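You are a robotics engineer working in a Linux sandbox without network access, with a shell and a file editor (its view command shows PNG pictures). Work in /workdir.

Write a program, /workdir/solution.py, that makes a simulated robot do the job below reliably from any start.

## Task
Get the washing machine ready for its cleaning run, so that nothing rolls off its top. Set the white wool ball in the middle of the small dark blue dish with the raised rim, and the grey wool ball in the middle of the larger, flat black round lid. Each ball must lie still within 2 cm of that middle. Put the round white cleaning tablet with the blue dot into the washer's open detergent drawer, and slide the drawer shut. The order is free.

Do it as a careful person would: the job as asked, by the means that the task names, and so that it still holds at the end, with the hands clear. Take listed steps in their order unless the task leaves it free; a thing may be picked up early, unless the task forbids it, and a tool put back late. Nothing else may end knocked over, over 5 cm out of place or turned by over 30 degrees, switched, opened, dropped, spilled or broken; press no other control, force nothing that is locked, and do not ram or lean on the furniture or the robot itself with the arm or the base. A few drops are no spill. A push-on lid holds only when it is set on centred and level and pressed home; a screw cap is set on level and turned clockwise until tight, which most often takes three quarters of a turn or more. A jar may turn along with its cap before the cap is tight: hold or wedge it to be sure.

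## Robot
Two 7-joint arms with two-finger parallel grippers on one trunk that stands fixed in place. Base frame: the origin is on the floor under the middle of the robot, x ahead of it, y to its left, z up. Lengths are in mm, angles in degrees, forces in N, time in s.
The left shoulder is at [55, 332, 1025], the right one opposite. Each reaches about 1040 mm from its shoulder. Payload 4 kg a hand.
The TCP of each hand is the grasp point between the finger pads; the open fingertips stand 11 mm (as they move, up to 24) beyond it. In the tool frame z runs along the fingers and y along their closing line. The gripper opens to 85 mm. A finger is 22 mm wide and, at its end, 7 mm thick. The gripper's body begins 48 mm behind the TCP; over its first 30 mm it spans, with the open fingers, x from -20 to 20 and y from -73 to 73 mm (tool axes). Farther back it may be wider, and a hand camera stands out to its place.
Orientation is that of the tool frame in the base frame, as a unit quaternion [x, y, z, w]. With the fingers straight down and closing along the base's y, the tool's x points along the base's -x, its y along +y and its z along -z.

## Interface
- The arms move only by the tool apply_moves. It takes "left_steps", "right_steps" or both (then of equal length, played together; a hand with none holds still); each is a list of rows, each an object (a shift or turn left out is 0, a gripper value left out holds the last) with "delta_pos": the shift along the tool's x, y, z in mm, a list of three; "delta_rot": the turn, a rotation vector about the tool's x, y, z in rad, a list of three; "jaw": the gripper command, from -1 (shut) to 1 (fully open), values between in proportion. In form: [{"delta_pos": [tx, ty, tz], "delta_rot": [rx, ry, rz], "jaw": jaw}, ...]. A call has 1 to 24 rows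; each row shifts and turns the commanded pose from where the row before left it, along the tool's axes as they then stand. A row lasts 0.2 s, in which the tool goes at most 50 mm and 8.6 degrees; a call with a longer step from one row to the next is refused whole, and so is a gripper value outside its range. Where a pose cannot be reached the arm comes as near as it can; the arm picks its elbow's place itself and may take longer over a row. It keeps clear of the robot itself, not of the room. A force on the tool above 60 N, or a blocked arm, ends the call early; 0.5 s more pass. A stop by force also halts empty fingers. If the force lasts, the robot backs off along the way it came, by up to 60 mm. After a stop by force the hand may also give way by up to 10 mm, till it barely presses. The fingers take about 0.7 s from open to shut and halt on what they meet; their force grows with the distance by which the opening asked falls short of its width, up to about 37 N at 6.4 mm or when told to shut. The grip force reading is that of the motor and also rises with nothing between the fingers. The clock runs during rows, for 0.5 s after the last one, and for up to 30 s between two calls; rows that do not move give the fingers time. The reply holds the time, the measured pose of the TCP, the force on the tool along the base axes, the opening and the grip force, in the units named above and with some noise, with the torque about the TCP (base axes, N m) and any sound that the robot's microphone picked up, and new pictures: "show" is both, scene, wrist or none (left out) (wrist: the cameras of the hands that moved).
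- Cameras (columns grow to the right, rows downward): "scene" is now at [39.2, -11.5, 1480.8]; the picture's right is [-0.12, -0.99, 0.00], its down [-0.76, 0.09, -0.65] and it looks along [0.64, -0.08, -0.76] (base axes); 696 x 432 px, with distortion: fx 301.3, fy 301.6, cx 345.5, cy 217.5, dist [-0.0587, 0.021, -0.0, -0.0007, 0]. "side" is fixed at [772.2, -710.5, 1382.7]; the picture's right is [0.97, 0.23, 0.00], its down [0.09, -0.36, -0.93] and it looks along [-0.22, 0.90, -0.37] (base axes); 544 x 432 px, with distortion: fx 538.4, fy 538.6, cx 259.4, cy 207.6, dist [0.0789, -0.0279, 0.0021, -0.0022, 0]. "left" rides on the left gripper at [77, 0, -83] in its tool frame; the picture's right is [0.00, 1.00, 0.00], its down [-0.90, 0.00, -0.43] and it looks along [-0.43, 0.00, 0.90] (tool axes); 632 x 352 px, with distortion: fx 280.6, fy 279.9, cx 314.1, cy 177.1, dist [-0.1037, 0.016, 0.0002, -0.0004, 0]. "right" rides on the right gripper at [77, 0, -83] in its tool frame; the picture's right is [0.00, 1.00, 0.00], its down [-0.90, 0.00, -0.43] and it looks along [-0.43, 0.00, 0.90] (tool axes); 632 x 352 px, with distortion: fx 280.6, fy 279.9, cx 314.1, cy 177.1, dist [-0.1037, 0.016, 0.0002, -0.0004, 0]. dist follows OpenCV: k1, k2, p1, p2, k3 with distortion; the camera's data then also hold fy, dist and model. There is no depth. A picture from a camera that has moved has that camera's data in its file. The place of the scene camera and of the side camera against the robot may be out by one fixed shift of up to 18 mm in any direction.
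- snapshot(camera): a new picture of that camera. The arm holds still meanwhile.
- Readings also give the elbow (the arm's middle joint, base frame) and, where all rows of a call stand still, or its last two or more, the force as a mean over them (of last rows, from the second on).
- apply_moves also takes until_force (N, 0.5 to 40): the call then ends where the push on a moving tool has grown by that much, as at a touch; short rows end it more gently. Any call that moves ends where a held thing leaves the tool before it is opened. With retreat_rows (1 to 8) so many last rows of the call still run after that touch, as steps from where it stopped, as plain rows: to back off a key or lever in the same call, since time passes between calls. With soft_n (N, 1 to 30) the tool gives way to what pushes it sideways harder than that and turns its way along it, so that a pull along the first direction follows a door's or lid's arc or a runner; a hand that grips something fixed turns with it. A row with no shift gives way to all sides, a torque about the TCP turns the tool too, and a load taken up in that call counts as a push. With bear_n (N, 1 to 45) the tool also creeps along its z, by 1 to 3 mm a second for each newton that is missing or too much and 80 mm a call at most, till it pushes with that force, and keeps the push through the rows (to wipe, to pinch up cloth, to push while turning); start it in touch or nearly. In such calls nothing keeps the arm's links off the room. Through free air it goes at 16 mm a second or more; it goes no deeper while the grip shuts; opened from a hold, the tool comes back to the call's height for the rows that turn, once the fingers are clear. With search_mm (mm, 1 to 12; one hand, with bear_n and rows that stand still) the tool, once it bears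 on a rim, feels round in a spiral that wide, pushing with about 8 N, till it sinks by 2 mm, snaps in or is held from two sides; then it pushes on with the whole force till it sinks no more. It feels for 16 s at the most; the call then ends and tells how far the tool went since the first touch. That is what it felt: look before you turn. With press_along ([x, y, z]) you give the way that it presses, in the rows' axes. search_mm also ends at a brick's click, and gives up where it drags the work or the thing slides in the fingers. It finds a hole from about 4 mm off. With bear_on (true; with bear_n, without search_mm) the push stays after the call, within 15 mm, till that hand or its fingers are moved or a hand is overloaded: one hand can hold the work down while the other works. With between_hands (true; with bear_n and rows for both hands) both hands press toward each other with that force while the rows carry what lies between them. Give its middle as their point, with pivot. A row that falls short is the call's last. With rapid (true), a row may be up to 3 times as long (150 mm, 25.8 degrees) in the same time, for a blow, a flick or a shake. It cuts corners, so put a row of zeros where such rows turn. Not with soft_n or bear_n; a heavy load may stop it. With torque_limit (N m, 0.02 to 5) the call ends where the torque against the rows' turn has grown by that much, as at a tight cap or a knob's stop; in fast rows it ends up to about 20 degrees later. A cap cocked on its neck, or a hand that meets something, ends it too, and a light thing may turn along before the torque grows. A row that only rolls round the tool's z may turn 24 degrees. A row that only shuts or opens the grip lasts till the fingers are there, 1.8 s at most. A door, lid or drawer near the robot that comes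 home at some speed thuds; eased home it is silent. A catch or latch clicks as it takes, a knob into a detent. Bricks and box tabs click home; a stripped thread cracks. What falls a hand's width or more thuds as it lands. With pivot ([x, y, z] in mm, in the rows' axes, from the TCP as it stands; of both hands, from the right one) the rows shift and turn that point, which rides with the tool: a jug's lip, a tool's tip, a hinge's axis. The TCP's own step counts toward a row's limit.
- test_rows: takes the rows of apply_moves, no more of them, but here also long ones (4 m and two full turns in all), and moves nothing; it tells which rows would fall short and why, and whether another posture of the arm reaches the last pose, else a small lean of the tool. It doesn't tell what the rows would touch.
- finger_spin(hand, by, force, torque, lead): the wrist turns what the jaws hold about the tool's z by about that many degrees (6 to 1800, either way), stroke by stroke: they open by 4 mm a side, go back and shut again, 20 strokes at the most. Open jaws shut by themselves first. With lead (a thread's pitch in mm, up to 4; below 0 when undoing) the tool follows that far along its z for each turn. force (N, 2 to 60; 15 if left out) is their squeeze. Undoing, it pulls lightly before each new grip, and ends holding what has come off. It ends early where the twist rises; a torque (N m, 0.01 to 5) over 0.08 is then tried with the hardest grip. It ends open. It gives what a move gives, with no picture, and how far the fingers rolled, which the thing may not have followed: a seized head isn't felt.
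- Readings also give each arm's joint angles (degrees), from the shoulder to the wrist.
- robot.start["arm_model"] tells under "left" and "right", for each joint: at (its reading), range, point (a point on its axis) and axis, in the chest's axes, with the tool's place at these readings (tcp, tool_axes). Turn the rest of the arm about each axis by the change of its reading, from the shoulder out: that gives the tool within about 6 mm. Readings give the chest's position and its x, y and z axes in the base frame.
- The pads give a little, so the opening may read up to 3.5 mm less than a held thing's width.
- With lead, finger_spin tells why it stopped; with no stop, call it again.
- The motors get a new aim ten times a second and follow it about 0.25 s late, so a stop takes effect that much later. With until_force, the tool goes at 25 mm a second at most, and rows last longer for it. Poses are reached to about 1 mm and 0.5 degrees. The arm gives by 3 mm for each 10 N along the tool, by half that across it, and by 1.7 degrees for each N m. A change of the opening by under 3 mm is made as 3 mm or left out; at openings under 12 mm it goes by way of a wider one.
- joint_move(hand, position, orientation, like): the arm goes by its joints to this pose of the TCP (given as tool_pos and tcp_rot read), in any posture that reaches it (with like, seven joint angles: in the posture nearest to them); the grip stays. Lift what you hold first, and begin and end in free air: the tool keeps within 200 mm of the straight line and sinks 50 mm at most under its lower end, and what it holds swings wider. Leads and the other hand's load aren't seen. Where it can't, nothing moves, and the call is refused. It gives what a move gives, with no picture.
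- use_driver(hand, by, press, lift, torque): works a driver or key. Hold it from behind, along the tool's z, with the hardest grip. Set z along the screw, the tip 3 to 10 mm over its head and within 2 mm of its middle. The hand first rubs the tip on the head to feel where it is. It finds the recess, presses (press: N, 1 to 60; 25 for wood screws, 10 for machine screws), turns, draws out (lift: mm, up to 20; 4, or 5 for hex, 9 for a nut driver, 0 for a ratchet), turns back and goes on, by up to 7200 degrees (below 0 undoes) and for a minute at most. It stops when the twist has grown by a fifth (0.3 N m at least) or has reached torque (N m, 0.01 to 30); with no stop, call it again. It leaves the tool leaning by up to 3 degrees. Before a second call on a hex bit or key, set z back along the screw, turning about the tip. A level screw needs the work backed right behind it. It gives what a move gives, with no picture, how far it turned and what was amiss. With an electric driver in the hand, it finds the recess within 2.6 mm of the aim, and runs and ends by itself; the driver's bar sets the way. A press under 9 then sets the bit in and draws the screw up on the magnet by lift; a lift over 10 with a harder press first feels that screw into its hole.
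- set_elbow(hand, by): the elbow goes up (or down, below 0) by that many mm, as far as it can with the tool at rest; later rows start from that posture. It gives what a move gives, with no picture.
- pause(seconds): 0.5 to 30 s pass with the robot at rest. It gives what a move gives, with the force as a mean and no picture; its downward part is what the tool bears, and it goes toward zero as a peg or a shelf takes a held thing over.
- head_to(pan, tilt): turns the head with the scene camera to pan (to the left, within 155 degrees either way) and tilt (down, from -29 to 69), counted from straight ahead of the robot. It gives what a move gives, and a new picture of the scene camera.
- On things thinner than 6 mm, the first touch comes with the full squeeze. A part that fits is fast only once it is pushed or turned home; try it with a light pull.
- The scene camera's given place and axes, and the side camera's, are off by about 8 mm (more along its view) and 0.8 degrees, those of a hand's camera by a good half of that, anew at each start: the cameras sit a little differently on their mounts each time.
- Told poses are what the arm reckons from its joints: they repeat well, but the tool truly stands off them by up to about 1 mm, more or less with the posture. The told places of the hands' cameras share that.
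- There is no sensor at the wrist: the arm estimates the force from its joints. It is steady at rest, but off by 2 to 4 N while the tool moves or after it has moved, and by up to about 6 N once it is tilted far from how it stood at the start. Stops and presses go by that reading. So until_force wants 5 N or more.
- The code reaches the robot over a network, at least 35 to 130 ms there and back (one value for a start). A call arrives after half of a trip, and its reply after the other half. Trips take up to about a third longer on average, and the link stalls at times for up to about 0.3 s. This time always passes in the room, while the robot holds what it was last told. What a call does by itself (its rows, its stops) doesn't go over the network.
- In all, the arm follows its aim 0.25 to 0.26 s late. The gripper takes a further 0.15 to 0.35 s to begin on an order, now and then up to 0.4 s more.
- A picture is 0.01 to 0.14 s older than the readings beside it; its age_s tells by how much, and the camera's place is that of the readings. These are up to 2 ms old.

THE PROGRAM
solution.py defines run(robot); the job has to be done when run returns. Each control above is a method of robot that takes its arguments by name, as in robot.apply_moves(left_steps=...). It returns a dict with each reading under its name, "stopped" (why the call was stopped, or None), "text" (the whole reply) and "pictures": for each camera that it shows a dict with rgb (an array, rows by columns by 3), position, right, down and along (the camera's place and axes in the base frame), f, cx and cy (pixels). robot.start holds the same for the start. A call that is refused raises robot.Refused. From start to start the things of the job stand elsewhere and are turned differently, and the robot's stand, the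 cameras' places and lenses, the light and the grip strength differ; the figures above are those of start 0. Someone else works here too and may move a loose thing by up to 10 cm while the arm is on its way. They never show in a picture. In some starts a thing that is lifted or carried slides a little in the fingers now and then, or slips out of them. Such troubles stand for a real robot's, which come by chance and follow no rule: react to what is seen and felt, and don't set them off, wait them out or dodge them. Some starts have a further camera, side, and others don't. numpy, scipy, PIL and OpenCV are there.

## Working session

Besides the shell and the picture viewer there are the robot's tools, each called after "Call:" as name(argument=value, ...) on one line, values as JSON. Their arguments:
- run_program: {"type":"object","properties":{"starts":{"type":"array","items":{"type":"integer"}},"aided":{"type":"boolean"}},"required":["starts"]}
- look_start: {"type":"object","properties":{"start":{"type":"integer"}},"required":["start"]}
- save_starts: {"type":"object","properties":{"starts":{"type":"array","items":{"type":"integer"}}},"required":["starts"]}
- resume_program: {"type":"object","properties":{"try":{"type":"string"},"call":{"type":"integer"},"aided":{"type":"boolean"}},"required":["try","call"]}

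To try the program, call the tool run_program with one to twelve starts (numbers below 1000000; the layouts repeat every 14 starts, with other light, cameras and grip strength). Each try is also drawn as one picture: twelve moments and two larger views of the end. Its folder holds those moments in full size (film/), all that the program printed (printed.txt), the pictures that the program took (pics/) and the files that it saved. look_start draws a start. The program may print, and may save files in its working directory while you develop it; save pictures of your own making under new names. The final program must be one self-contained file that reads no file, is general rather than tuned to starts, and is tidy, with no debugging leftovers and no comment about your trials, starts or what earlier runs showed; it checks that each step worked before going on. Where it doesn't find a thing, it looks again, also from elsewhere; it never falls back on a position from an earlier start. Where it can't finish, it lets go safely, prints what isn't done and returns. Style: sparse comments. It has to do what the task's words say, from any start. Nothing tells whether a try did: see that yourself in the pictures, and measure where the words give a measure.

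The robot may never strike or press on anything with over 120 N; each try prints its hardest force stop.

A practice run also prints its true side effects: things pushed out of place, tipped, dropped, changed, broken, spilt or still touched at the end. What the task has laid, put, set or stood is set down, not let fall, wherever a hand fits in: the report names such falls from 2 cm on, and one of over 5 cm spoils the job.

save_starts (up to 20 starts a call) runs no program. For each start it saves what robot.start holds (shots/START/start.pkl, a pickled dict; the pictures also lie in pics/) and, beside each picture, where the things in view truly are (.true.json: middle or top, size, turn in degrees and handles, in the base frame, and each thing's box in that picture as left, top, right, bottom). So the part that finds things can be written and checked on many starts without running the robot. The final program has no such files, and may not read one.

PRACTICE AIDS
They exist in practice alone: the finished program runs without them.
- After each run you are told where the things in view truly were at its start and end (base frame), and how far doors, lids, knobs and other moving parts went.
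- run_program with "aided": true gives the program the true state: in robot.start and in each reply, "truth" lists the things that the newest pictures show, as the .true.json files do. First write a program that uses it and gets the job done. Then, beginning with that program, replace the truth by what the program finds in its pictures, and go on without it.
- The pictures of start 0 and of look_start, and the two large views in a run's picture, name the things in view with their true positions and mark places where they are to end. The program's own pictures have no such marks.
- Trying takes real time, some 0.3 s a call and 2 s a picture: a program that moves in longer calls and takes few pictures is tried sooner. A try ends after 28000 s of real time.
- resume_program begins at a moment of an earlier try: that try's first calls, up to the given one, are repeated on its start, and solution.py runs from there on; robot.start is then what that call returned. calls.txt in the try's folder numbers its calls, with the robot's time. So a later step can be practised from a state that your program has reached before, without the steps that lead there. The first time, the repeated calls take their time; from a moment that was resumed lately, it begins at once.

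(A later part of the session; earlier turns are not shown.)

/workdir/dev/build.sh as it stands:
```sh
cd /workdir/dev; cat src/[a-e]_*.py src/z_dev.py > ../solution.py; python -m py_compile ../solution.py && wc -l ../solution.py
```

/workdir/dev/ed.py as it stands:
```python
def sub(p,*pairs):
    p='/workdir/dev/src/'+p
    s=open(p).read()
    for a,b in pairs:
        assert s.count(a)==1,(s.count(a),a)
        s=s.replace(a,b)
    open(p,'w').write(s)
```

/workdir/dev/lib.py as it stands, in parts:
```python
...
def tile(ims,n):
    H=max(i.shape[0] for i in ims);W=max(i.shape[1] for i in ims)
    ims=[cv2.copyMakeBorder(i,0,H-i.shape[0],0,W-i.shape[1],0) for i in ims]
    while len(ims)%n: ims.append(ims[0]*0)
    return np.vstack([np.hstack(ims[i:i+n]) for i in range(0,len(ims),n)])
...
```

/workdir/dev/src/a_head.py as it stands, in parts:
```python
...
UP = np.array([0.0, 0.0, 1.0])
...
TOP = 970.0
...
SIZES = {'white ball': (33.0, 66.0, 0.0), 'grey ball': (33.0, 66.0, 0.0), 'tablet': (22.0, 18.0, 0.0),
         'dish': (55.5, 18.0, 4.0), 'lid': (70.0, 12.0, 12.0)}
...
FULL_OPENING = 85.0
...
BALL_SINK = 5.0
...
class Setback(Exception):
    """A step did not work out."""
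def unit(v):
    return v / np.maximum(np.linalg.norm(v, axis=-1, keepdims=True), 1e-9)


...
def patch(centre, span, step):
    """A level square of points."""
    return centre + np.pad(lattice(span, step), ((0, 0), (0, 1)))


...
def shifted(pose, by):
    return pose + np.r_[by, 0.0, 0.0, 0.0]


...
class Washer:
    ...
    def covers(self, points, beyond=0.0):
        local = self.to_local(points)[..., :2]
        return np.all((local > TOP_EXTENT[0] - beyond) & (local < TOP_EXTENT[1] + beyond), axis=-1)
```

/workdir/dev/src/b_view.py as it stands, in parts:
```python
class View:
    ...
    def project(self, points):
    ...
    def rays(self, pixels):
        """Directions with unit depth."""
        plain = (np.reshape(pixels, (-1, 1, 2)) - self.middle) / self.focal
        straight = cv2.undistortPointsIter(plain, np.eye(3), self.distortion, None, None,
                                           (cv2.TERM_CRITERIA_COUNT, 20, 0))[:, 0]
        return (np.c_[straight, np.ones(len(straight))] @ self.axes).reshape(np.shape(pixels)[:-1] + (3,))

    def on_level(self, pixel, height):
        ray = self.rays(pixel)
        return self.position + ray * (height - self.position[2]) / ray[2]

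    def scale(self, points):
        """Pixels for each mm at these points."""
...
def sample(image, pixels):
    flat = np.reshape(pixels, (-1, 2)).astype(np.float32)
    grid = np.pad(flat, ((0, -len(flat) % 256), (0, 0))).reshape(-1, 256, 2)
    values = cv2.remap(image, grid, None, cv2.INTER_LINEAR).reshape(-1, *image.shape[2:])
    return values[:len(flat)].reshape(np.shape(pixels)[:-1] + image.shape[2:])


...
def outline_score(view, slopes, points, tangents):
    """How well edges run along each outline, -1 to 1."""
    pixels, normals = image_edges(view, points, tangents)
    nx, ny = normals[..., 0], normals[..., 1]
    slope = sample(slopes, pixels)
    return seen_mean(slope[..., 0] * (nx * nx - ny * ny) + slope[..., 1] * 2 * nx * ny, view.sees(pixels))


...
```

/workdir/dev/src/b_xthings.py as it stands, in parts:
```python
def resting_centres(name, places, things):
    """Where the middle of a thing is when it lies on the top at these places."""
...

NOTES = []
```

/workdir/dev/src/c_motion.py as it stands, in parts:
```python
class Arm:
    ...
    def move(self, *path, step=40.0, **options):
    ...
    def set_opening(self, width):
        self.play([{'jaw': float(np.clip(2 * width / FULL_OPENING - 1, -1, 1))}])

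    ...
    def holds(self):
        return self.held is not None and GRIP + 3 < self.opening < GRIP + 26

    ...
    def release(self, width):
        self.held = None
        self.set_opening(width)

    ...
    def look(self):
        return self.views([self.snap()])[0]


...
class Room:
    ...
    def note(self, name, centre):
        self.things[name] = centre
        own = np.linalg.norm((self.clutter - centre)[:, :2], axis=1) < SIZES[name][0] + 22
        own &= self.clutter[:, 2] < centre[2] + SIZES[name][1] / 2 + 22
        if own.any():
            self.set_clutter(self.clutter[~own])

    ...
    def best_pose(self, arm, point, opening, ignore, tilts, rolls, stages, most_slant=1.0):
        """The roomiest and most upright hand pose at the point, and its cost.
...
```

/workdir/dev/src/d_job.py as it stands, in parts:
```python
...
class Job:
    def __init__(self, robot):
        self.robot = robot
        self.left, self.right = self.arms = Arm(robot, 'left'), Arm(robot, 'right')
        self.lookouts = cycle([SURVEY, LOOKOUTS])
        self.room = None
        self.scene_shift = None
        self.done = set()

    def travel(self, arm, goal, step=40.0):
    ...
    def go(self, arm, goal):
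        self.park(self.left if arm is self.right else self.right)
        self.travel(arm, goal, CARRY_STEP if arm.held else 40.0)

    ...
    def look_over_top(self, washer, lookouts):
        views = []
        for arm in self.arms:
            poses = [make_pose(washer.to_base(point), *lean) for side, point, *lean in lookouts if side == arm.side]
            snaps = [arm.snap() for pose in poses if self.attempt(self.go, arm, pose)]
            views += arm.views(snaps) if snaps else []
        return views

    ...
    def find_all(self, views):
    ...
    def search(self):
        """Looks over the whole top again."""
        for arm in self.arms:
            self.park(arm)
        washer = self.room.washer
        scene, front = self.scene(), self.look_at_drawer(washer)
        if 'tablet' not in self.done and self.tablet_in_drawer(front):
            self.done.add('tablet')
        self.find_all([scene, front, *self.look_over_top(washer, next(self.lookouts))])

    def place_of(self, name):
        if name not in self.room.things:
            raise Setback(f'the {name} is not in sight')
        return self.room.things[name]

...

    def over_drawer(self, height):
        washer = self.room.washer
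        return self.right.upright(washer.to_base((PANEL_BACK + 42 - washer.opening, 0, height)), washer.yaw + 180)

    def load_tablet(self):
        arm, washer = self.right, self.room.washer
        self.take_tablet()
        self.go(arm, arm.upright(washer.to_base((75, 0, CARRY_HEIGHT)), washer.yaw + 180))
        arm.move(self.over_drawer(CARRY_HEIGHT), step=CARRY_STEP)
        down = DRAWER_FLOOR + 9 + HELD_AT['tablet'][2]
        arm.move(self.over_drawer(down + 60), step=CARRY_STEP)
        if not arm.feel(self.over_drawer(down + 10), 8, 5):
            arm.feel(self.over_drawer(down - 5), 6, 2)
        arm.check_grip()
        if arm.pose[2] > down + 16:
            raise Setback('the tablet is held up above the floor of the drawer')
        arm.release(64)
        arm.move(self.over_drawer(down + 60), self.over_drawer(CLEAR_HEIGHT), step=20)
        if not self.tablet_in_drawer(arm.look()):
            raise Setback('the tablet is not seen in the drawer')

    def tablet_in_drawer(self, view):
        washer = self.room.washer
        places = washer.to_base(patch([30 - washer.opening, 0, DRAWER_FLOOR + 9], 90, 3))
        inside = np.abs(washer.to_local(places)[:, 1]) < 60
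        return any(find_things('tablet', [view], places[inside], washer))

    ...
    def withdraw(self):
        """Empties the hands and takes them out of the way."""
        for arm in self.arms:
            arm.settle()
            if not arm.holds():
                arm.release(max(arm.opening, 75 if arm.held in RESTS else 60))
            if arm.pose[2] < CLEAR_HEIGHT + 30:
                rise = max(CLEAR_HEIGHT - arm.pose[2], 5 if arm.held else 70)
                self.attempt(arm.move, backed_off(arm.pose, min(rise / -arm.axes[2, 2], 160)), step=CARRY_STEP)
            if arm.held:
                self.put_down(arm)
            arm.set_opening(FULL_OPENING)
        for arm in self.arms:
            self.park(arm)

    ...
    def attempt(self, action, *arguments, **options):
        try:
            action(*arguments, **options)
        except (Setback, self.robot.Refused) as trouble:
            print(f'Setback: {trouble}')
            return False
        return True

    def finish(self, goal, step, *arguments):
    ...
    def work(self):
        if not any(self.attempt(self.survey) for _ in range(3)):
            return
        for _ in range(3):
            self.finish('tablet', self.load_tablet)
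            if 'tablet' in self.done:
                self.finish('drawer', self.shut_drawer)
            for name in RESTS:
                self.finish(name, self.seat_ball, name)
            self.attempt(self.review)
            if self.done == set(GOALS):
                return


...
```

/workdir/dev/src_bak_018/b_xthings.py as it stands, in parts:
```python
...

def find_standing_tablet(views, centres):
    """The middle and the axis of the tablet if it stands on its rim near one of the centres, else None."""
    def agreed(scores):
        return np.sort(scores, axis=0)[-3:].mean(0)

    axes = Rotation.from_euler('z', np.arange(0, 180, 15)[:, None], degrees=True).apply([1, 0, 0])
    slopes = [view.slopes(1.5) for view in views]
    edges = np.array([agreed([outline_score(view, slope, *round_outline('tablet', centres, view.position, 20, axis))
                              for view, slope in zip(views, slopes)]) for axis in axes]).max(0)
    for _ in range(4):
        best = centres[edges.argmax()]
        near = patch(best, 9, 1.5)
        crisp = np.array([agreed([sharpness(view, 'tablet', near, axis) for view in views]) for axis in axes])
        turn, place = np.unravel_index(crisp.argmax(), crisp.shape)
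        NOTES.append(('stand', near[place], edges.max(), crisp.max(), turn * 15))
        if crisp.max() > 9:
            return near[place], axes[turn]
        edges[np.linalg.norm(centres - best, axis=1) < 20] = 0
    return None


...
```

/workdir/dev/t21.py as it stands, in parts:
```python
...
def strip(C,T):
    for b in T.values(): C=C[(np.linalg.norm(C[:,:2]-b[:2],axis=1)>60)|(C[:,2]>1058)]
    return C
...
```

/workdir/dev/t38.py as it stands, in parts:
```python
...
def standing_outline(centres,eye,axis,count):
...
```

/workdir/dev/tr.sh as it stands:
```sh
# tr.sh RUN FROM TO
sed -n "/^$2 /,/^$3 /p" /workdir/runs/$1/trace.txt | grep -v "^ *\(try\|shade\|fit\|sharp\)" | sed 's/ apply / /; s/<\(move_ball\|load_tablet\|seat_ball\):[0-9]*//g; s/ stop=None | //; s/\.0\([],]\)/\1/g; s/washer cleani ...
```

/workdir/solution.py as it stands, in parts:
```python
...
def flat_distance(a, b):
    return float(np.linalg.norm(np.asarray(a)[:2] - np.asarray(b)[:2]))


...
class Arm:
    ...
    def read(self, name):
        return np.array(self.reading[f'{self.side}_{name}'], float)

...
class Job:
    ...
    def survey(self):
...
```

```bash
cd /workdir/dev; python - <<'P'
from ed import sub
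sub('b_xthings.py',("NOTES = []",'''def standing_outline(centres, eye, axis):
    """The silhouette of the tablet on its rim: half of each face's rim, and the two ends."""
    radius, height, _ = SIZES['tablet']
    centres = centres[:, None]
    toward = eye - centres
    side = unit(np.cross(toward, axis))
    across = np.linspace(-0.9, 0.9, 8)[:, None]
    rim = radius * (across * side + np.sqrt(1 - across ** 2) * np.cross(axis, side))
    far_rim = rim - np.sign(toward @ axis)[..., None] * height / 2 * axis
    end = radius * side + np.linspace(-0.3, 0.3, 3)[:, None] * height * axis
    half = np.concatenate([far_rim, end], axis=1)
    tangents = np.concatenate([np.cross(axis, rim) / radius, np.broadcast_to(axis, end.shape)], axis=1)
    return centres + np.concatenate([half, -half], axis=1), np.tile(tangents, (1, 2, 1))


def find_standing_tablet(views, centres, washer):
    """The middle and the axis of the tablet where it stands on its rim at one of the centres."""
    axes = Rotation.from_euler('z', np.arange(0, 180, 10)[:, None], degrees=True).apply([1, 0, 0])
    scores = np.zeros((len(axes), len(centres)))
    for view in views:
        slopes, grey = view.slopes(2.0), sample(view.grey, view.project(centres))
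        scores += (grey > 0.25 * np.percentile(grey, 80)) * np.array(
            [outline_score(view, slopes, *standing_outline(centres, view.position, axis)) for axis in axes])
    turn, place = np.unravel_index(scores.argmax(), scores.shape)
    NOTES.append(('stand', centres[place], turn * 10, scores.max() / len(views)))
    if scores.max() <= 0.4 * len(views):
        raise Setback('the tablet does not stand on its rim')
    return centres[place], axes[turn]


NOTES = []'''))
sub('d_job.py',("""        self.scene_shift = None
""","""        self.scene_shift = None
        self.tablet_fell_at = None
"""),
("""    def over_drawer(self, height):""",'''    def tip_tablet(self):
        """Lays the tablet flat if it stands on its rim near where it fell."""
        arm, room = self.right, self.room
        spot = np.r_[self.tablet_fell_at[:2], TOP + SIZES['tablet'][0]]
        views = []
        for roll in (120, 45, -30):
            cost, pose = room.best_pose(arm, spot + 130 * UP, FULL_OPENING, [], range(0, 41, 8), [roll], lambda p: [p])
            if np.isfinite(cost) and self.attempt(self.go, arm, pose):
                views.append(arm.look())
        places = patch(spot, 130, 2)
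        centre, axis = find_standing_tablet(views, places[room.washer.covers(places, -10)], room.washer)
        plans = []
        for way in (axis, -axis):
            def stroke(poses):
                return [shifted(poses, along * way + up * UP) for along, up in ((-38, 50), (-38, 0), (8, 0), (8, 50))]

            cost, pose = room.best_pose(arm, centre + 34 * UP, 14, ['tablet'], range(0, 31, 5), (120, 60, 0), stroke)
            if np.isfinite(cost) and room.washer.covers(centre + 31 * way, -35):
                plans.append((cost, stroke(pose), centre + 31 * way))
        if not plans:
            raise Setback('there is no room to tip the tablet')
        _, path, landing = min(plans, key=lambda plan: plan[0])
        self.go(arm, path[0])
        arm.set_opening(14)
        arm.move(*path[1:], step=5, until_force=10)
        room.note('tablet', resting_centres('tablet', landing, room.things)[0])

    def over_drawer(self, height):'''),
("""            if not arm.holds():
                arm.release""","""            if not arm.holds():
                if arm.held == 'tablet':
                    self.tablet_fell_at = arm.pose[:3]
                arm.release"""),
("""            self.finish('tablet', self.load_tablet)
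            if 'tablet' in self.done:""","""            self.finish('tablet', self.load_tablet)
            if 'tablet' not in self.done and self.tablet_fell_at is not None:
                if self.attempt(self.tip_tablet):
                    self.finish('tablet', self.load_tablet)
                self.attempt(self.withdraw)
            if 'tablet' in self.done:"""))
P
for r in 016_start12 016_start1 016_start9 018_start6; do echo $r; grep -v "^ *\(try\|shade\|fit\|sharp\)" ../runs/$r/trace.txt | grep -B3 -m1 "head_.*search" | cut -c1-100;  grep "_take:" ../runs/$r/trace.txt | tail -n +9 | grep -m2 "w=70" | cut -c1-120; done; sed -n 38,44p ../runs/018_start6/calls.txt | cut -c1-100
```

```text
016_start12
40 apply _playing:1232<set_opening:628<withdraw:1153 t=71.1 r p=[580.0, 136.1, 1102.5] F=[0.6, -0.2,
41 apply _playing:1232<park:836<withdraw:1155 t=76.5 r p=[342.8, -469.3, 1224.6] F=[-0.3, -0.1, 3.2]
42 apply _playing:1232<park:836<withdraw:1155 t=77.4 r p=[331.0, -500.1, 1230.7] F=[-0.1, -0.1, 5.1]
43 head_ scene:843<search:904
30 apply _playing:1232<set_opening:628<_take:1223 t=60.9 r p=[594.3, 147.8, 1032.0] F=[-0.2, -0.5, 3.7] w=70.1 g=0.0 sto
31 apply _playing:1232<settle:631<_take:1223 t=61.9 r p=[594.3, 147.8, 1032.1] F=[-0.1, -0.5, 3.8] w=70.1 g=0.0 stop=Non
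016_start1
41 apply _playing:1232<set_opening:628<withdraw:1153 t=73.7 r p=[643.9, 103.3, 1102.6] F=[1.2, 1.8, 
42 apply _playing:1232<park:836<withdraw:1155 t=79.0 r p=[345.7, -470.9, 1222.9] F=[0.7, 1.9, 0.9] w
43 apply _playing:1232<park:836<withdraw:1155 t=80.0 r p=[329.7, -500.6, 1230.0] F=[0.6, 0.7, 0.0] w
44 head_ scene:843<search:904
016_start9
41 apply _playing:1232<set_opening:628<withdraw:1153 t=71.4 r p=[576.4, 127.6, 1091.6] F=[-1.9, -2.2
42 apply _playing:1232<park:836<withdraw:1155 t=77.2 r p=[328.3, -502.5, 1215.1] F=[0.6, -0.8, -1.5]
43 apply _playing:1232<park:836<withdraw:1155 t=77.9 r p=[331.0, -498.5, 1230.3] F=[0.3, -0.8, 0.1] 
44 head_ scene:843<search:904
30 apply _playing:1232<set_opening:628<_take:1223 t=59.8 r p=[586.3, 135.7, 1031.8] F=[0.2, -0.1, -0.4] w=70.4 g=0.0 sto
31 apply _playing:1232<settle:631<_take:1223 t=60.8 r p=[586.3, 135.7, 1031.6] F=[0.0, 0.1, -0.2] w=70.4 g=0.0 stop=None
018_start6
40 apply _playing:1234<withdraw:1152 t=70.9 r p=[577.8, 174.2, 1091.8] F=[-0.4, 0.6, -0.8] w=60.3 g=
41 apply _playing:1234<set_opening:628<withdraw:1155 t=72.1 r p=[577.9, 174.3, 1092.3] F=[-0.6, 1.2,
42 apply _playing:1234<park:838<withdraw:1157 t=77.8 r p=[327.8, -499.6, 1230.0] F=[-0.6, 1.1, -1.1]
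43 head_ scene:845<search:906
31 apply _playing:1234<set_opening:628<_take:1225 t=62.2 r p=[591.1, 189.0, 1022.2] F=[-0.9, 0.2, -1.0] w=70.5 g=0.0 sto
32 apply _playing:1234<settle:631<_take:1225 t=63.1 r p=[591.1, 189.0, 1022.3] F=[-0.8, 0.2, -1.2] w=70.5 g=0.1 stop=Non
38 67.9 s apply_moves
39 69.2 s apply_moves
40 70.9 s apply_moves
41 72.1 s apply_moves
42 77.8 s apply_moves
43 78.8 s head_to
44 81.7 s apply_moves
```

```bash
cd /workdir/dev; cat > tiptest.py <<'P'


def run(robot):
    job = Job(robot); job.survey()
    o = job.room.washer.origin
    job.tablet_fell_at = np.array(min([(594, 148, 535, 177), (660, 115, 535, 177.1), (586, 136, 485, 227), (591, 189, 535, 227)] , key=lambda c: np.hypot(c[2] - o[0], c[3] - o[1]))[:2] + (0,), float)
    if o[0] < 510 and o[1] < 200: job.tablet_fell_at = np.array([594, 148, 0.])
    elif o[1] < 200: job.tablet_fell_at = np.array([660, 115, 0.])
    if job.attempt(job.tip_tablet):
        job.finish('tablet', job.load_tablet)
    job.attempt(job.withdraw)
    print(job.done)
P
cat src/[a-e]_*.py tiptest.py src/z_dev.py > ../solution.py; python -m py_compile ../solution.py
```

```text
(no output)
```

Call:
resume_program(try="018_start6", call=42, aided=true)

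```text
start 6: the program ran to its end; ended at 171 s after 55 calls; force stops 0; side effects: none; picture: runs/019_start6/film.png
truly, at the start (base frame, mm): dryer ball middle [867.0, 171.0, 1003.0], turned -86.0 degrees; soap coaster middle [579.0, -1.0, 979.0], turned 101.0 degrees; dryer ball middle [802.0, 282.0, 1003.0], turned -115.0 degrees; black lid middle [610.0, 259.0, 976.0], turned 112.0 degrees; washer cleaning tablet middle [609.0, -293.0, 979.0], turned -65.0 degrees; detergent drawer top [520.0, 227.0, 868.0], turned 0.0 degrees; detergent drawer middle [445.0, 227.0, 894.0], slid to 125.0 (shut 0.0, open 170.0); wash program dial middle [491.0, -7.0, 911.0], turned to 50.0 degrees (shut 0.0, open 200.0); washer power button middle [489.0, -167.0, 881.0], slid to -0.0 (shut 0.0, open 4.0); washer start button middle [489.0, -232.0, 881.0], slid to -0.0 (shut 0.0, open 4.0); stain spray trigger middle [751.0, -100.0, 1150.0], turned to -0.0 degrees (shut 0.0, open 20.0); stain spray middle [740.0, -130.0, 1083.0], turned -110.0 degrees
truly, at the end (base frame, mm): dryer ball middle [867.0, 171.0, 1003.0], turned -86.0 degrees; soap coaster middle [579.0, -1.0, 979.0], turned 101.0 degrees; dryer ball middle [802.0, 282.0, 1003.0], turned -115.0 degrees; black lid middle [610.0, 259.0, 976.0], turned 112.0 degrees; washer cleaning tablet middle [457.0, 224.0, 876.0], turned -37.0 degrees; detergent drawer top [520.0, 227.0, 868.0], turned 0.0 degrees; detergent drawer middle [445.0, 227.0, 894.0], slid to 125.0 (shut 0.0, open 170.0)
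truly, parts that move: detergent drawer slides from 0 (shut) to 170 (open) mm: 125 at the start, 125 to 125 on the way, 125 at the end; wash program dial turns from 0 (shut) to 200 (open) degrees: 50 at the start, 50 to 50 on the way, 50 at the end; washer power button slides from 0 (shut) to 4 (open) mm: -0 at the start, -0 to -0 on the way, -0 at the end; washer start button slides from 0 (shut) to 4 (open) mm: -0 at the start, -0 to -0 on the way, -0 at the end; stain spray trigger turns from 0 (shut) to 20 (open) degrees: -0 at the start, -0 to -0 on the way, -0 at the end; washer door turns from 0 (shut) to 125 (open) degrees: 4.5 at the start, 4.5 to 4.5 on the way, 4.5 at the end
{'tablet'}
```

Call:
resume_program(try="016_start12", call=42, aided=true)

```text
start 12: the program ran to its end; ended at 182 s after 56 calls; force stops 0; side effects: none; picture: runs/020_start12/film.png
truly, at the start (base frame, mm): dryer ball middle [789.0, -34.0, 1003.0], turned -174.0 degrees; soap coaster middle [539.0, -66.0, 979.0], turned 133.0 degrees; dryer ball middle [808.0, 113.0, 1003.0], turned -51.0 degrees; black lid middle [597.0, 216.0, 976.0], turned -109.0 degrees; washer cleaning tablet middle [508.0, -215.0, 979.0], turned -25.0 degrees; detergent drawer top [470.0, 177.0, 868.0], turned 0.0 degrees; detergent drawer middle [395.0, 177.0, 894.0], slid to 125.0 (shut 0.0, open 170.0); wash program dial middle [441.0, -57.0, 911.0], turned to 50.0 degrees (shut 0.0, open 200.0); stain spray trigger middle [701.0, -150.0, 1150.0], turned to -0.0 degrees (shut 0.0, open 20.0); washer power button middle [439.0, -217.0, 881.0], slid to -0.0 (shut 0.0, open 4.0); stain spray middle [690.0, -180.0, 1083.0], turned -110.0 degrees; washer start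 button middle [439.0, -282.0, 881.0], slid to -0.0 (shut 0.0, open 4.0)
truly, at the end (base frame, mm): dryer ball middle [789.0, -34.0, 1003.0], turned -174.0 degrees; soap coaster middle [539.0, -66.0, 979.0], turned 133.0 degrees; dryer ball middle [808.0, 113.0, 1003.0], turned -51.0 degrees; black lid middle [647.0, 190.0, 976.0], turned -110.0 degrees; washer cleaning tablet middle [403.0, 174.0, 876.0], turned -151.0 degrees; detergent drawer top [470.0, 177.0, 868.0], turned 0.0 degrees; detergent drawer middle [395.0, 177.0, 894.0], slid to 125.0 (shut 0.0, open 170.0); washer start button middle [439.0, -282.0, 881.0], slid to -0.0 (shut 0.0, open 4.0)
truly, parts that move: detergent drawer slides from 0 (shut) to 170 (open) mm: 125 at the start, 125 to 125 on the way, 125 at the end; wash program dial turns from 0 (shut) to 200 (open) degrees: 50 at the start, 50 to 50 on the way, 50 at the end; stain spray trigger turns from 0 (shut) to 20 (open) degrees: -0 at the start, -0 to -0 on the way, -0 at the end; washer power button slides from 0 (shut) to 4 (open) mm: -0 at the start, -0 to -0 on the way, -0 at the end; washer start button slides from 0 (shut) to 4 (open) mm: -0 at the start, -0 to -0 on the way, -0 at the end; washer hot valve turns from 0 (shut) to 90 (open) degrees: 90 at the start, 90 to 90 on the way, 90 at the end; washer door turns from 0 (shut) to 125 (open) degrees: 4.5 at the start, 4.5 to 4.5 on the way, 4.5 at the end
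{'tablet'}
```

Call:
resume_program(try="016_start1", call=43, aided=true)

```text
start 1: the program ran to its end; ended at 250 s after 99 calls; force stops 0; side effects: none; picture: runs/021_start1/film.png
truly, at the start (base frame, mm): dryer ball middle [907.0, -40.0, 1003.0], turned 89.0 degrees; soap coaster middle [589.0, -39.0, 979.0], turned -56.0 degrees; dryer ball middle [851.0, 219.0, 1003.0], turned -80.0 degrees; black lid middle [663.0, 185.0, 976.0], turned 74.0 degrees; washer cleaning tablet middle [586.0, -332.0, 979.0], turned -83.0 degrees; detergent drawer top [520.0, 177.0, 868.0], turned 0.0 degrees; detergent drawer middle [445.0, 177.0, 894.0], slid to 125.0 (shut 0.0, open 170.0); wash program dial middle [491.0, -57.0, 911.0], turned to 50.0 degrees (shut 0.0, open 200.0); washer power button middle [489.0, -217.0, 881.0], slid to -0.0 (shut 0.0, open 4.0); stain spray trigger middle [751.0, -150.0, 1150.0], turned to -0.0 degrees (shut 0.0, open 20.0); washer start button middle [489.0, -282.0, 881.0], slid to -0.0 (shut 0.0, open 4.0); stain spray middle [740.0, -180.0, 1083.0], turned -110.0 degrees
truly, at the end (base frame, mm): dryer ball middle [907.0, -40.0, 1003.0], turned 89.0 degrees; soap coaster middle [589.0, -39.0, 979.0], turned -56.0 degrees; dryer ball middle [851.0, 219.0, 1003.0], turned -80.0 degrees; black lid middle [659.0, 195.0, 976.0], turned 76.0 degrees; washer cleaning tablet middle [716.0, 134.0, 992.0], turned -152.0 degrees; detergent drawer top [520.0, 177.0, 868.0], turned 0.0 degrees; detergent drawer middle [445.0, 177.0, 894.0], slid to 125.0 (shut 0.0, open 170.0); washer start button middle [489.0, -282.0, 881.0], slid to -0.0 (shut 0.0, open 4.0)
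truly, parts that move: detergent drawer slides from 0 (shut) to 170 (open) mm: 125 at the start, 125 to 125 on the way, 125 at the end; wash program dial turns from 0 (shut) to 200 (open) degrees: 50 at the start, 50 to 50 on the way, 50 at the end; washer power button slides from 0 (shut) to 4 (open) mm: -0 at the start, -0 to -0 on the way, -0 at the end; stain spray trigger turns from 0 (shut) to 20 (open) degrees: -0 at the start, -0 to -0 on the way, -0 at the end; washer start button slides from 0 (shut) to 4 (open) mm: -0 at the start, -0 to -0 on the way, -0 at the end; washer hot valve turns from 0 (shut) to 90 (open) degrees: 90 at the start, 90 to 90 on the way, 90 at the end; washer cold valve turns from 0 (shut) to 90 (open) degrees: 90 at the start, 90 to 90 on the way, 90 at the end
Setback: the tablet is not where it was
Setback: the tablet is not where it was
Setback: the tablet is not where it was
set()
```

Call:
resume_program(try="016_start9", call=43, aided=true)

```text
start 9: the program ran to its end; ended at 178 s after 53 calls; force stops 0; side effects: none; picture: runs/022_start9/film.png
truly, at the start (base frame, mm): dryer ball middle [858.0, 135.0, 1003.0], turned 150.0 degrees; soap coaster middle [547.0, -28.0, 979.0], turned 173.0 degrees; dryer ball middle [783.0, 259.0, 1003.0], turned -135.0 degrees; black lid middle [578.0, 212.0, 976.0], turned 145.0 degrees; washer cleaning tablet middle [545.0, -212.0, 979.0], turned -109.0 degrees; detergent drawer top [470.0, 227.0, 868.0], turned 0.0 degrees; detergent drawer middle [395.0, 227.0, 894.0], slid to 125.0 (shut 0.0, open 170.0); wash program dial middle [441.0, -7.0, 911.0], turned to 50.0 degrees (shut 0.0, open 200.0); stain spray trigger middle [701.0, -100.0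, 1150.0], turned to -0.0 degrees (shut 0.0, open 20.0); washer power button middle [439.0, -167.0, 881.0], slid to -0.0 (shut 0.0, open 4.0); stain spray middle [690.0, -130.0, 1083.0], turned -110.0 degrees; washer start button middle [439.0, -232.0, 881.0], slid to -0.0 (shut 0.0, open 4.0)
truly, at the end (base frame, mm): dryer ball middle [858.0, 135.0, 1003.0], turned 150.0 degrees; soap coaster middle [547.0, -28.0, 979.0], turned 173.0 degrees; dryer ball middle [783.0, 259.0, 1003.0], turned -135.0 degrees; black lid middle [578.0, 213.0, 976.0], turned 145.0 degrees; washer cleaning tablet middle [404.0, 226.0, 876.0], turned 79.0 degrees; detergent drawer top [470.0, 227.0, 868.0], turned 0.0 degrees; detergent drawer middle [395.0, 227.0, 894.0], slid to 125.0 (shut 0.0, open 170.0)
truly, parts that move: detergent drawer slides from 0 (shut) to 170 (open) mm: 125 at the start, 125 to 125 on the way, 125 at the end; wash program dial turns from 0 (shut) to 200 (open) degrees: 50 at the start, 50 to 50 on the way, 50 at the end; stain spray trigger turns from 0 (shut) to 20 (open) degrees: -0 at the start, -0 to -0 on the way, -0 at the end; washer power button slides from 0 (shut) to 4 (open) mm: -0 at the start, -0 to -0 on the way, -0 at the end; washer start button slides from 0 (shut) to 4 (open) mm: -0 at the start, -0 to -0 on the way, -0 at the end; washer hot valve turns from 0 (shut) to 90 (open) degrees: 90 at the start, 90 to 90 on the way, 90 at the end; washer door turns from 0 (shut) to 125 (open) degrees: 4.5 at the start, 4.5 to 4.5 on the way, 4.5 at the end
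Setback: the right arm fell short
{'tablet'}
```

```bash
cd /workdir/runs; for r in 019* 02*; do echo $r; grep "stand\|TRUE washer" $r/trace.txt | head -6 | cut -c1-100; done
```

```text
019_start6
    TRUE washer cleaning tablet [604.0, 165.0, 991.0]
       stand [601. 163. 992.] 160 0.69
    TRUE washer cleaning tablet [634.0, 155.0, 979.0]
    TRUE washer cleaning tablet [634.0, 156.0, 1007.0]
    TRUE washer cleaning tablet [618.0, 224.0, 1004.0]
    TRUE washer cleaning tablet [615.0, 234.0, 1004.0]
020_start12
    TRUE washer cleaning tablet [603.0, 64.0, 992.0]
       stand [598.  66. 992.] 160 0.52
    TRUE washer cleaning tablet [562.0, 85.0, 979.0]
    TRUE washer cleaning tablet [563.0, 83.0, 979.0]
    TRUE washer cleaning tablet [563.0, 83.0, 1007.0]
    TRUE washer cleaning tablet [562.0, 154.0, 1004.0]
021_start1
    TRUE washer cleaning tablet [709.0, 101.0, 992.0]
       stand [706.  99. 992.] 90 0.63
    TRUE washer cleaning tablet [716.0, 134.0, 992.0]
022_start9
    TRUE washer cleaning tablet [600.0, 118.0, 991.0]
       stand [598. 118. 992.] 0 0.6
    TRUE washer cleaning tablet [576.0, 119.0, 979.0]
    TRUE washer cleaning tablet [577.0, 117.0, 979.0]
    TRUE washer cleaning tablet [577.0, 117.0, 1007.0]
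    TRUE washer cleaning tablet [566.0, 209.0, 1002.0]
```

```bash
cd /workdir/dev; grep "TRUE black" ../runs/016_start12/trace.txt ../runs/020_start12/trace.txt ../runs/021_start1/trace.txt; sh tr.sh 020_start12 14 34; sh tr.sh 022_start9 15 30; sh tr.sh 021_start1 20 28
```

```text
../runs/016_start12/trace.txt:    TRUE black lid [597.0, 216.0, 976.0]
../runs/020_start12/trace.txt:    TRUE black lid [597.0, 217.0, 976.0]
../runs/020_start12/trace.txt:    TRUE black lid [621.0, 204.0, 976.0]
../runs/020_start12/trace.txt:    TRUE black lid [647.0, 190.0, 976.0]
../runs/021_start1/trace.txt:    TRUE black lid [663.0, 186.0, 976.0]
../runs/021_start1/trace.txt:    TRUE black lid [659.0, 195.0, 976.0]
14 tip_tablet:1012 t=108.5 r p=[573.7, 96.9, 1127.7] F=[1.2, 0.2, 2.7] w=85.1 g=0.2
15 tip_tablet:1012 t=109.5 r p=[593.5, 146.8, 1118.8] F=[0.9, 0.8, 2.8] w=85.1 g=0.1
16 snaps tip_tablet:1013
17 tip_tablet:1012 t=112.4 r p=[593.4, 146.4, 1118.7] F=[-0.6, 0.3, 2.4] w=85.1 g=0.0
18 snaps tip_tablet:1013
19 tip_tablet:1012 t=115.0 r p=[593.2, 147.3, 1118.9] F=[-1.9, -0.4, 3.2] w=85.1 g=0.0
20 snaps tip_tablet:1013
       stand [598.  66. 992.] 160 0.52
21 tip_tablet:1027 t=122.7 r p=[633.5, 51.8, 1073.3] F=[0.5, 1, 1.5] w=85.1 g=0.1
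22 set_opening:658<tip_tablet:1028 t=124.3 r p=[633.6, 51.8, 1073.8] F=[1.5, -0.9, 4.2] w=14.1 g=0.0
23 tip_tablet:1029 t=129.6 r p=[590.6, 67, 1044.9] F=[0.1, -1.2, 2.2] w=14.1 g=0.1
    TRUE tablet [562, 85, 979]
24 tip_tablet:1029 t=131.4 r p=[590.7, 66.9, 1073.9] F=[0.6, -0.8, 1.7] w=14.1 g=0.0
25 set_opening:658<take_tablet:985 t=133.2 r p=[590.6, 66.9, 1073.6] F=[0.5, -0.6, 1.8] w=84.8 g=0.1
26 take_tablet:986 t=137.9 r p=[563.5, 74.9, 1104.9] F=[1.1, -1.5, 2.2] w=84.8 g=0.1
27 snaps take_tablet:987
28 set_opening:658<take_tablet:985 t=139.1 r p=[563.5, 75.1, 1104.8] F=[1.6, -1, 2.9] w=84.8 g=0.2
29 take_tablet:986 t=140.4 r p=[556.8, 83.9, 1104.9] F=[-0.6, -0.5, 4.2] w=84.8 g=0.1
30 snaps take_tablet:987
31 take_tablet:990 t=141.7 r p=[556.5, 84.1, 1035] F=[2.2, -0.8, 3.1] w=84.8 g=0.1
    TRUE black lid [621, 204, 976]
32 set_opening:658<take_tablet:991 t=142.9 r p=[556.4, 83.7, 1034.6] F=[-0.3, 0.2, 3.6] w=65.9 g=0.1
    TRUE black lid [647, 190, 976]
33 snaps take_tablet:992
34 take_tablet:998 t=144.0 r p=[556.7, 83.5, 1016.2] F=[1.1, -1.7, 1.9] w=65.9 g=0.1
15 tip_tablet:1012 t=109.2 r p=[585.9, 135.1, 1120.6] F=[-0.1, -2.1, 0] w=85.2 g=0.0
16 snaps tip_tablet:1013
17 tip_tablet:1012 t=112.2 r p=[585.8, 135.4, 1121] F=[0.2, -1.1, 0.1] w=85.2 g=0.0
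18 snaps tip_tablet:1013
19 tip_tablet:1012 t=115.2 r p=[586.3, 134.9, 1120.2] F=[0.1, -1.4, 0.3] w=85.2 g=0.0
20 snaps tip_tablet:1013
       stand [598. 118. 992.] 0 0.6
21 tip_tablet:1027 t=122.2 r p=[636.2, 117.1, 1075.4] F=[0.8, 0, -1.1] w=85.2 g=0.1
22 set_opening:658<tip_tablet:1028 t=123.7 r p=[636.8, 116.6, 1074.9] F=[0.5, -0.2, 0.3] w=13.6 g=0.0
23 tip_tablet:1029 t=129.1 r p=[590.2, 116.5, 1045.1] F=[-0.5, -1.6, -1.6] w=13.6 g=0.0
    TRUE tablet [576, 119, 979]
24 tip_tablet:1029 t=130.8 r p=[589.7, 116.2, 1074.6] F=[-1, -0.7, -2.2] w=13.6 g=0.1
25 set_opening:658<take_tablet:985 t=132.6 r p=[589.8, 116.3, 1074.2] F=[-1.3, -0.7, -1.9] w=85.2 g=0.0
26 take_tablet:986 t=136.3 r p=[559.9, 110.6, 1108.8] F=[0.1, 0.7, -0.1] w=85.2 g=0.0
27 snaps take_tablet:987
28 take_tablet:990 t=137.6 r p=[567.2, 111.4, 1038.2] F=[-0.5, -1.8, 0.4] w=85.2 g=0.1
29 set_opening:658<take_tablet:991 t=138.8 r p=[568, 111.2, 1038.2] F=[0.2, -2.4, -0.4] w=66.4 g=0.0
30 snaps take_tablet:992
20 tip_tablet:1012 t=118.9 r p=[660.2, 115, 1121.8] F=[1.7, 2, 0.5] w=84.8 g=0.1
21 snaps tip_tablet:1013
       stand [706.  99. 992.] 90 0.63
22 tip_tablet:1027 t=124.2 r p=[705.5, 61.2, 1075.9] F=[0, 1.9, -0.6] w=84.8 g=0.1
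23 set_opening:658<tip_tablet:1028 t=126.0 r p=[705.4, 61.2, 1075.9] F=[0, 1.9, -0.7] w=14.1 g=0.0
24 tip_tablet:1029 t=131.3 r p=[705.9, 106.7, 1045.7] F=[0.3, 1.3, 0.9] w=14.1 g=0.1
    TRUE black lid [659, 195, 976]
    TRUE tablet [716, 134, 992]
25 tip_tablet:1029 t=133.1 r p=[705.9, 107, 1075.2] F=[1.6, 1.3, -0.6] w=14.1 g=0.0
26 set_opening:658<take_tablet:985 t=135.1 r p=[705.8, 107.4, 1075.8] F=[0.7, 2.3, -0.3] w=85.3 g=0.0
27 take_tablet:986 t=136.1 r p=[695, 122, 1110.8] F=[1.2, 1, -0.4] w=85.3 g=0.1
28 snaps take_tablet:987
```

```bash
cd /workdir/dev; sh tr.sh 022_start9 12 15 400;  sh tr.sh 022_start9 44 53 330
```

```text
12 snaps look_at_drawer:888<survey:904
13 park:869<tip_tablet:1012 t=102.5 l p=[318.2, 500.6, 1229.7] F=[-0.7, -1.8, 0.8] w=85.2 g=0.1
14 tip_tablet:1012 t=108.0 r p=[563.6, 78.5, 1129.2] F=[0.4, 0, -1.7] w=85.2 g=0.0
15 tip_tablet:1012 t=109.2 r p=[585.9, 135.1, 1120.6] F=[-0.1, -2.1, 0] w=85.2 g=0.0
44 snaps load_tablet:1050
45 settle:661<withdraw:1205 t=165.1 l p=[318.8, 500, 1229.7] F=[0, -1.1, 1.2] w=85.2 g=0.0
46 set_opening:658<release:678<withdraw:1209 t=165.8 l p=[318.8, 500, 1229.7] F=[0.2, -1.2, 1.2] w=85.2 g=0.0
47 set_opening:658<withdraw:1215 t=166.6 l p=[318.8, 500, 1229.7] F=[0.2, -1.2, 1.2] w=85.2 g=0.2
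48 settle:661<withdraw:1205 t=167.6 r p=[404.5, 228.2, 1032.2] F=[-1.6, -0.6, -0.1] w=64.8 g=0.1
49 set_opening:658<release:678<withdraw:1209 t=168.3 r p=[404.5, 228.2, 1032.2] F=[-1.7, -0.5, -0.2] w=64.8 g=0.1
50 withdraw:1212 t=169.6 r p=[402.5, 227.9, 1067.9] F=[-2.4, -1, -0.4] w=64.8 g=0.0right hand out of reach, approached as far as the arm can: row 3 (row 3: joint 4, 6 at its end (1 is at the shoulder); short by 7.0 mm and 0.0 degrees)
51 set_opening:658<withdraw:1215 t=170.9 r p=[402.5, 227.9, 1067.8] F=[-2.5, -1, -0.3] w=85.2 g=0.0
52 park:869<withdraw:1217 t=176.9 r p=[341.2, -396.3, 1207.3] F=[0.3, -0.8, -0.3] w=85.2 g=0.1
53 park:869<withdraw:1217 t=178.2 r p=[330.9, -500.4, 1230.4] F=[0.1, -0.1, 1.6] w=85.2 g=0.0
```

```bash
cd /workdir/dev; python - <<'P'
from ed import sub
sub('b_xthings.py',("def find_standing_tablet(views, centres, washer):","def find_standing_tablet(views, centres):"))
s=open('src/d_job.py').read()
a=s.index('    def tip_tablet'); b=s.index('    def over_drawer')
s=s[:a]+'''    def plan_tip(self, centre, way):
        """The cost, the path and the landing place of a stroke that tips the tablet this way."""
        def stroke(poses):
            return [shifted(poses, along * way + up * UP) for along, up in ((-38, 50), (-38, 0), (8, 0), (8, 50))]

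        room, landing = self.room, centre + 31 * way
        cost, pose = room.best_pose(self.right, centre + 34 * UP, 14, [], range(0, 31, 5), (120, 60, 0), stroke)
        for name, other in room.things.items():
            cost += 5 * max(SIZES[name][0] + SIZES['tablet'][0] - flat_distance(landing, other), 0)
        return cost if room.washer.covers(landing, -35) else np.inf, stroke(pose), landing

    def tip_tablet(self):
        """Lays the tablet flat if it stands on its rim near where it fell."""
        arm, room = self.right, self.room
        room.things.pop('tablet', None)
        spot = np.r_[self.tablet_fell_at[:2], TOP + SIZES['tablet'][0]]
        views = []
        for roll in (120, 45, -30):
            cost, pose = room.best_pose(arm, spot + 130 * UP, FULL_OPENING, [], range(0, 41, 8), [roll], lambda p: [p])
            if np.isfinite(cost) and self.attempt(self.go, arm, pose):
                views.append(arm.look())
        places = patch(spot, 130, 2)
        centre, axis = find_standing_tablet(views, places[room.washer.covers(places, -10)])
        cost, path, landing = min((self.plan_tip(centre, way) for way in (axis, -axis)), key=lambda plan: plan[0])
        if np.isinf(cost):
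            raise Setback('there is no room to tip the tablet')
        self.go(arm, path[0])
        arm.set_opening(14)
        arm.move(*path[1:], step=5, until_force=10)
        room.note('tablet', resting_centres('tablet', landing, room.things)[0])

'''+s[b:]
open('src/d_job.py','w').write(s)
P
cat src/[a-e]_*.py tiptest.py src/z_dev.py > ../solution.py; python -m py_compile ../solution.py
```

```text
(no output)
```

Call:
resume_program(try="016_start1", call=43, aided=true)

```text
start 1: the program ran to its end; ended at 177 s after 55 calls; force stops 0; side effects: none; picture: runs/023_start1/film.png
truly, at the start (base frame, mm): dryer ball middle [907.0, -40.0, 1003.0], turned 89.0 degrees; soap coaster middle [589.0, -39.0, 979.0], turned -56.0 degrees; dryer ball middle [851.0, 219.0, 1003.0], turned -80.0 degrees; black lid middle [663.0, 185.0, 976.0], turned 74.0 degrees; washer cleaning tablet middle [586.0, -332.0, 979.0], turned -83.0 degrees; detergent drawer top [520.0, 177.0, 868.0], turned 0.0 degrees; detergent drawer middle [445.0, 177.0, 894.0], slid to 125.0 (shut 0.0, open 170.0); wash program dial middle [491.0, -57.0, 911.0], turned to 50.0 degrees (shut 0.0, open 200.0); washer power button middle [489.0, -217.0, 881.0], slid to -0.0 (shut 0.0, open 4.0); stain spray trigger middle [751.0, -150.0, 1150.0], turned to -0.0 degrees (shut 0.0, open 20.0); washer start button middle [489.0, -282.0, 881.0], slid to -0.0 (shut 0.0, open 4.0); stain spray middle [740.0, -180.0, 1083.0], turned -110.0 degrees
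truly, at the end (base frame, mm): dryer ball middle [907.0, -40.0, 1003.0], turned 89.0 degrees; soap coaster middle [589.0, -39.0, 979.0], turned -56.0 degrees; dryer ball middle [851.0, 219.0, 1003.0], turned -80.0 degrees; black lid middle [663.0, 186.0, 976.0], turned 75.0 degrees; washer cleaning tablet middle [447.0, 174.0, 876.0], turned -51.0 degrees; detergent drawer top [520.0, 177.0, 868.0], turned 0.0 degrees; detergent drawer middle [445.0, 177.0, 894.0], slid to 125.0 (shut 0.0, open 170.0); washer start button middle [489.0, -282.0, 881.0], slid to -0.0 (shut 0.0, open 4.0)
truly, parts that move: detergent drawer slides from 0 (shut) to 170 (open) mm: 125 at the start, 125 to 125 on the way, 125 at the end; wash program dial turns from 0 (shut) to 200 (open) degrees: 50 at the start, 50 to 50 on the way, 50 at the end; washer power button slides from 0 (shut) to 4 (open) mm: -0 at the start, -0 to -0 on the way, -0 at the end; stain spray trigger turns from 0 (shut) to 20 (open) degrees: -0 at the start, -0 to -0 on the way, -0 at the end; washer start button slides from 0 (shut) to 4 (open) mm: -0 at the start, -0 to -0 on the way, -0 at the end; washer hot valve turns from 0 (shut) to 90 (open) degrees: 90 at the start, 90 to 90 on the way, 90 at the end; washer door turns from 0 (shut) to 125 (open) degrees: 4.5 at the start, 4.5 to 4.5 on the way, 4.5 at the end
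Setback: the right arm fell short
{'tablet'}
```

```bash
cd /workdir/dev; cat > final.sh <<'P'
cd /workdir/dev
python - <<'Q'
import glob,re
s=''.join(open(f).read() for f in sorted(glob.glob('src/[a-e]_*.py')))
s=''.join(l for l in s.splitlines(True) if not l.strip().startswith('NOTES'))
s=re.sub(r'\n{4,}','\n\n\n',s).rstrip()+'\n'
assert 'NOTES' not in s
open('final.py','w').write(s)
Q
python -m py_compile final.py; wc -l final.py
P
sh final.sh; awk 'length>120{print FILENAME":"FNR": "$0}' src/[a-e]_*.py; python -m pyflakes final.py 2>&1 | head; python -m pycodestyle --max-line-length=120 final.py 2>&1 | head -5; python - <<'P'
import re,ast
s=open('/workdir/dev/final.py').read();t=ast.parse(s)
names=set()
for n in ast.walk(t):
    if isinstance(n,(ast.FunctionDef,ast.ClassDef)): names.add(n.name)
    if isinstance(n,ast.Name) and isinstance(n.ctx,ast.Store): names.add(n.id)
    if isinstance(n,ast.Attribute) and isinstance(n.ctx,ast.Store): names.add(n.attr)
    if isinstance(n,ast.arg): names.add(n.arg)
print([n for n in names if len(re.findall(r'\b'+n+r'\b',s))<2])
for f in ast.walk(t):
    if isinstance(f,ast.FunctionDef):
        loads={n.id for n in ast.walk(f) if isinstance(n,ast.Name) and isinstance(n.ctx,ast.Load)}
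        st={n.id for n in ast.walk(f) if isinstance(n,ast.Name) and isinstance(n.ctx,ast.Store)}|{a.arg for a in f.args.args}
        if st-loads-{'_','self'}: print(f.name,st-loads)
P
```

```text
1262 final.py
src/c_motion.py:235:         for share, rise, back, aside in product((0.05, 0.3), (0, 45, 100, 170, 250), (0, 90, 180), (0, -70, 70, -140, 140)):
src/d_job.py:3: SURVEY = [('left', point, 60, -15) for point in ((90, -170, 1235), (90, -230, 1235), (110, -200, 1290), (90, -260, 1290))]
src/d_job.py:296:             cost, pose = self.room.best_pose(arm, self.place_of(name) - BALL_SINK * UP, FULL_OPENING, [name], range(10, 76, 5),
python3.13: No module named pyflakes
python3.13: No module named pycodestyle
['on_level']
```

```bash
cd /workdir/dev; python - <<'P'
from ed import sub
sub('b_view.py',('''    def on_level(self, pixel, height):
        ray = self.rays(pixel)
        return self.position + ray * (height - self.position[2]) / ray[2]

''',''))
sub('c_motion.py',("""        for share, rise, back, aside in product((0.05, 0.3), (0, 45, 100, 170, 250), (0, 90, 180), (0, -70, 70, -140, 140)):
""","""        detours = product((0.05, 0.3), (0, 45, 100, 170, 250), (0, 90, 180), (0, -70, 70, -140, 140))
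        for share, rise, back, aside in detours:
"""))
sub('d_job.py',("SURVEY = [('left', point, 60, -15) for point in ((90, -170, 1235), (90, -230, 1235), (110, -200, 1290), (90, -260, 1290))]",
"SURVEY = [('left', point, 60, -15)\n          for point in ((90, -170, 1235), (90, -230, 1235), (110, -200, 1290), (90, -260, 1290))]"),
("""            cost, pose = self.room.best_pose(arm, self.place_of(name) - BALL_SINK * UP, FULL_OPENING, [name], range(10, 76, 5),
                                             (0, -20, 20), ball_grasp_stages)""",
"""            cost, pose = self.room.best_pose(arm, self.place_of(name) - BALL_SINK * UP, FULL_OPENING, [name],
                                             range(10, 76, 5), (0, -20, 20), ball_grasp_stages)"""),
("""        self.tablet_fell_at = None
""","""        self.tablet_fell_at = None
        self.tablet_set_down = False
"""),
("""        if 'tablet' not in self.done and self.tablet_in_drawer(front):
            self.done.add('tablet')
        self.find_all([scene, front, *self.look_over_top(washer, next(self.lookouts))])
""","""        if 'tablet' not in self.done and self.tablet_in_drawer(front):
            self.done.add('tablet')
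        self.find_all([scene, front, *self.look_over_top(washer, next(self.lookouts))])
        if self.tablet_set_down and 'tablet' not in self.room.things:
            self.done.add('tablet')
"""),
("""        arm.release(64)
""","""        arm.release(64)
        self.tablet_set_down = True
"""),
("""        places = patch(spot, 130, 2)
        centre, axis = find_standing_tablet(views, places[room.washer.covers(places, -10)])
""","""        places = patch(spot, 130, 2)
        centre, axis = find_standing_tablet(views, places[room.washer.covers(places, -10)])
"""),
("except (Setback, self.robot.Refused) as trouble:","except (Setback, ValueError, self.robot.Refused) as trouble:"))
P
sh build.sh
```

```text
1332 ../solution.py
```

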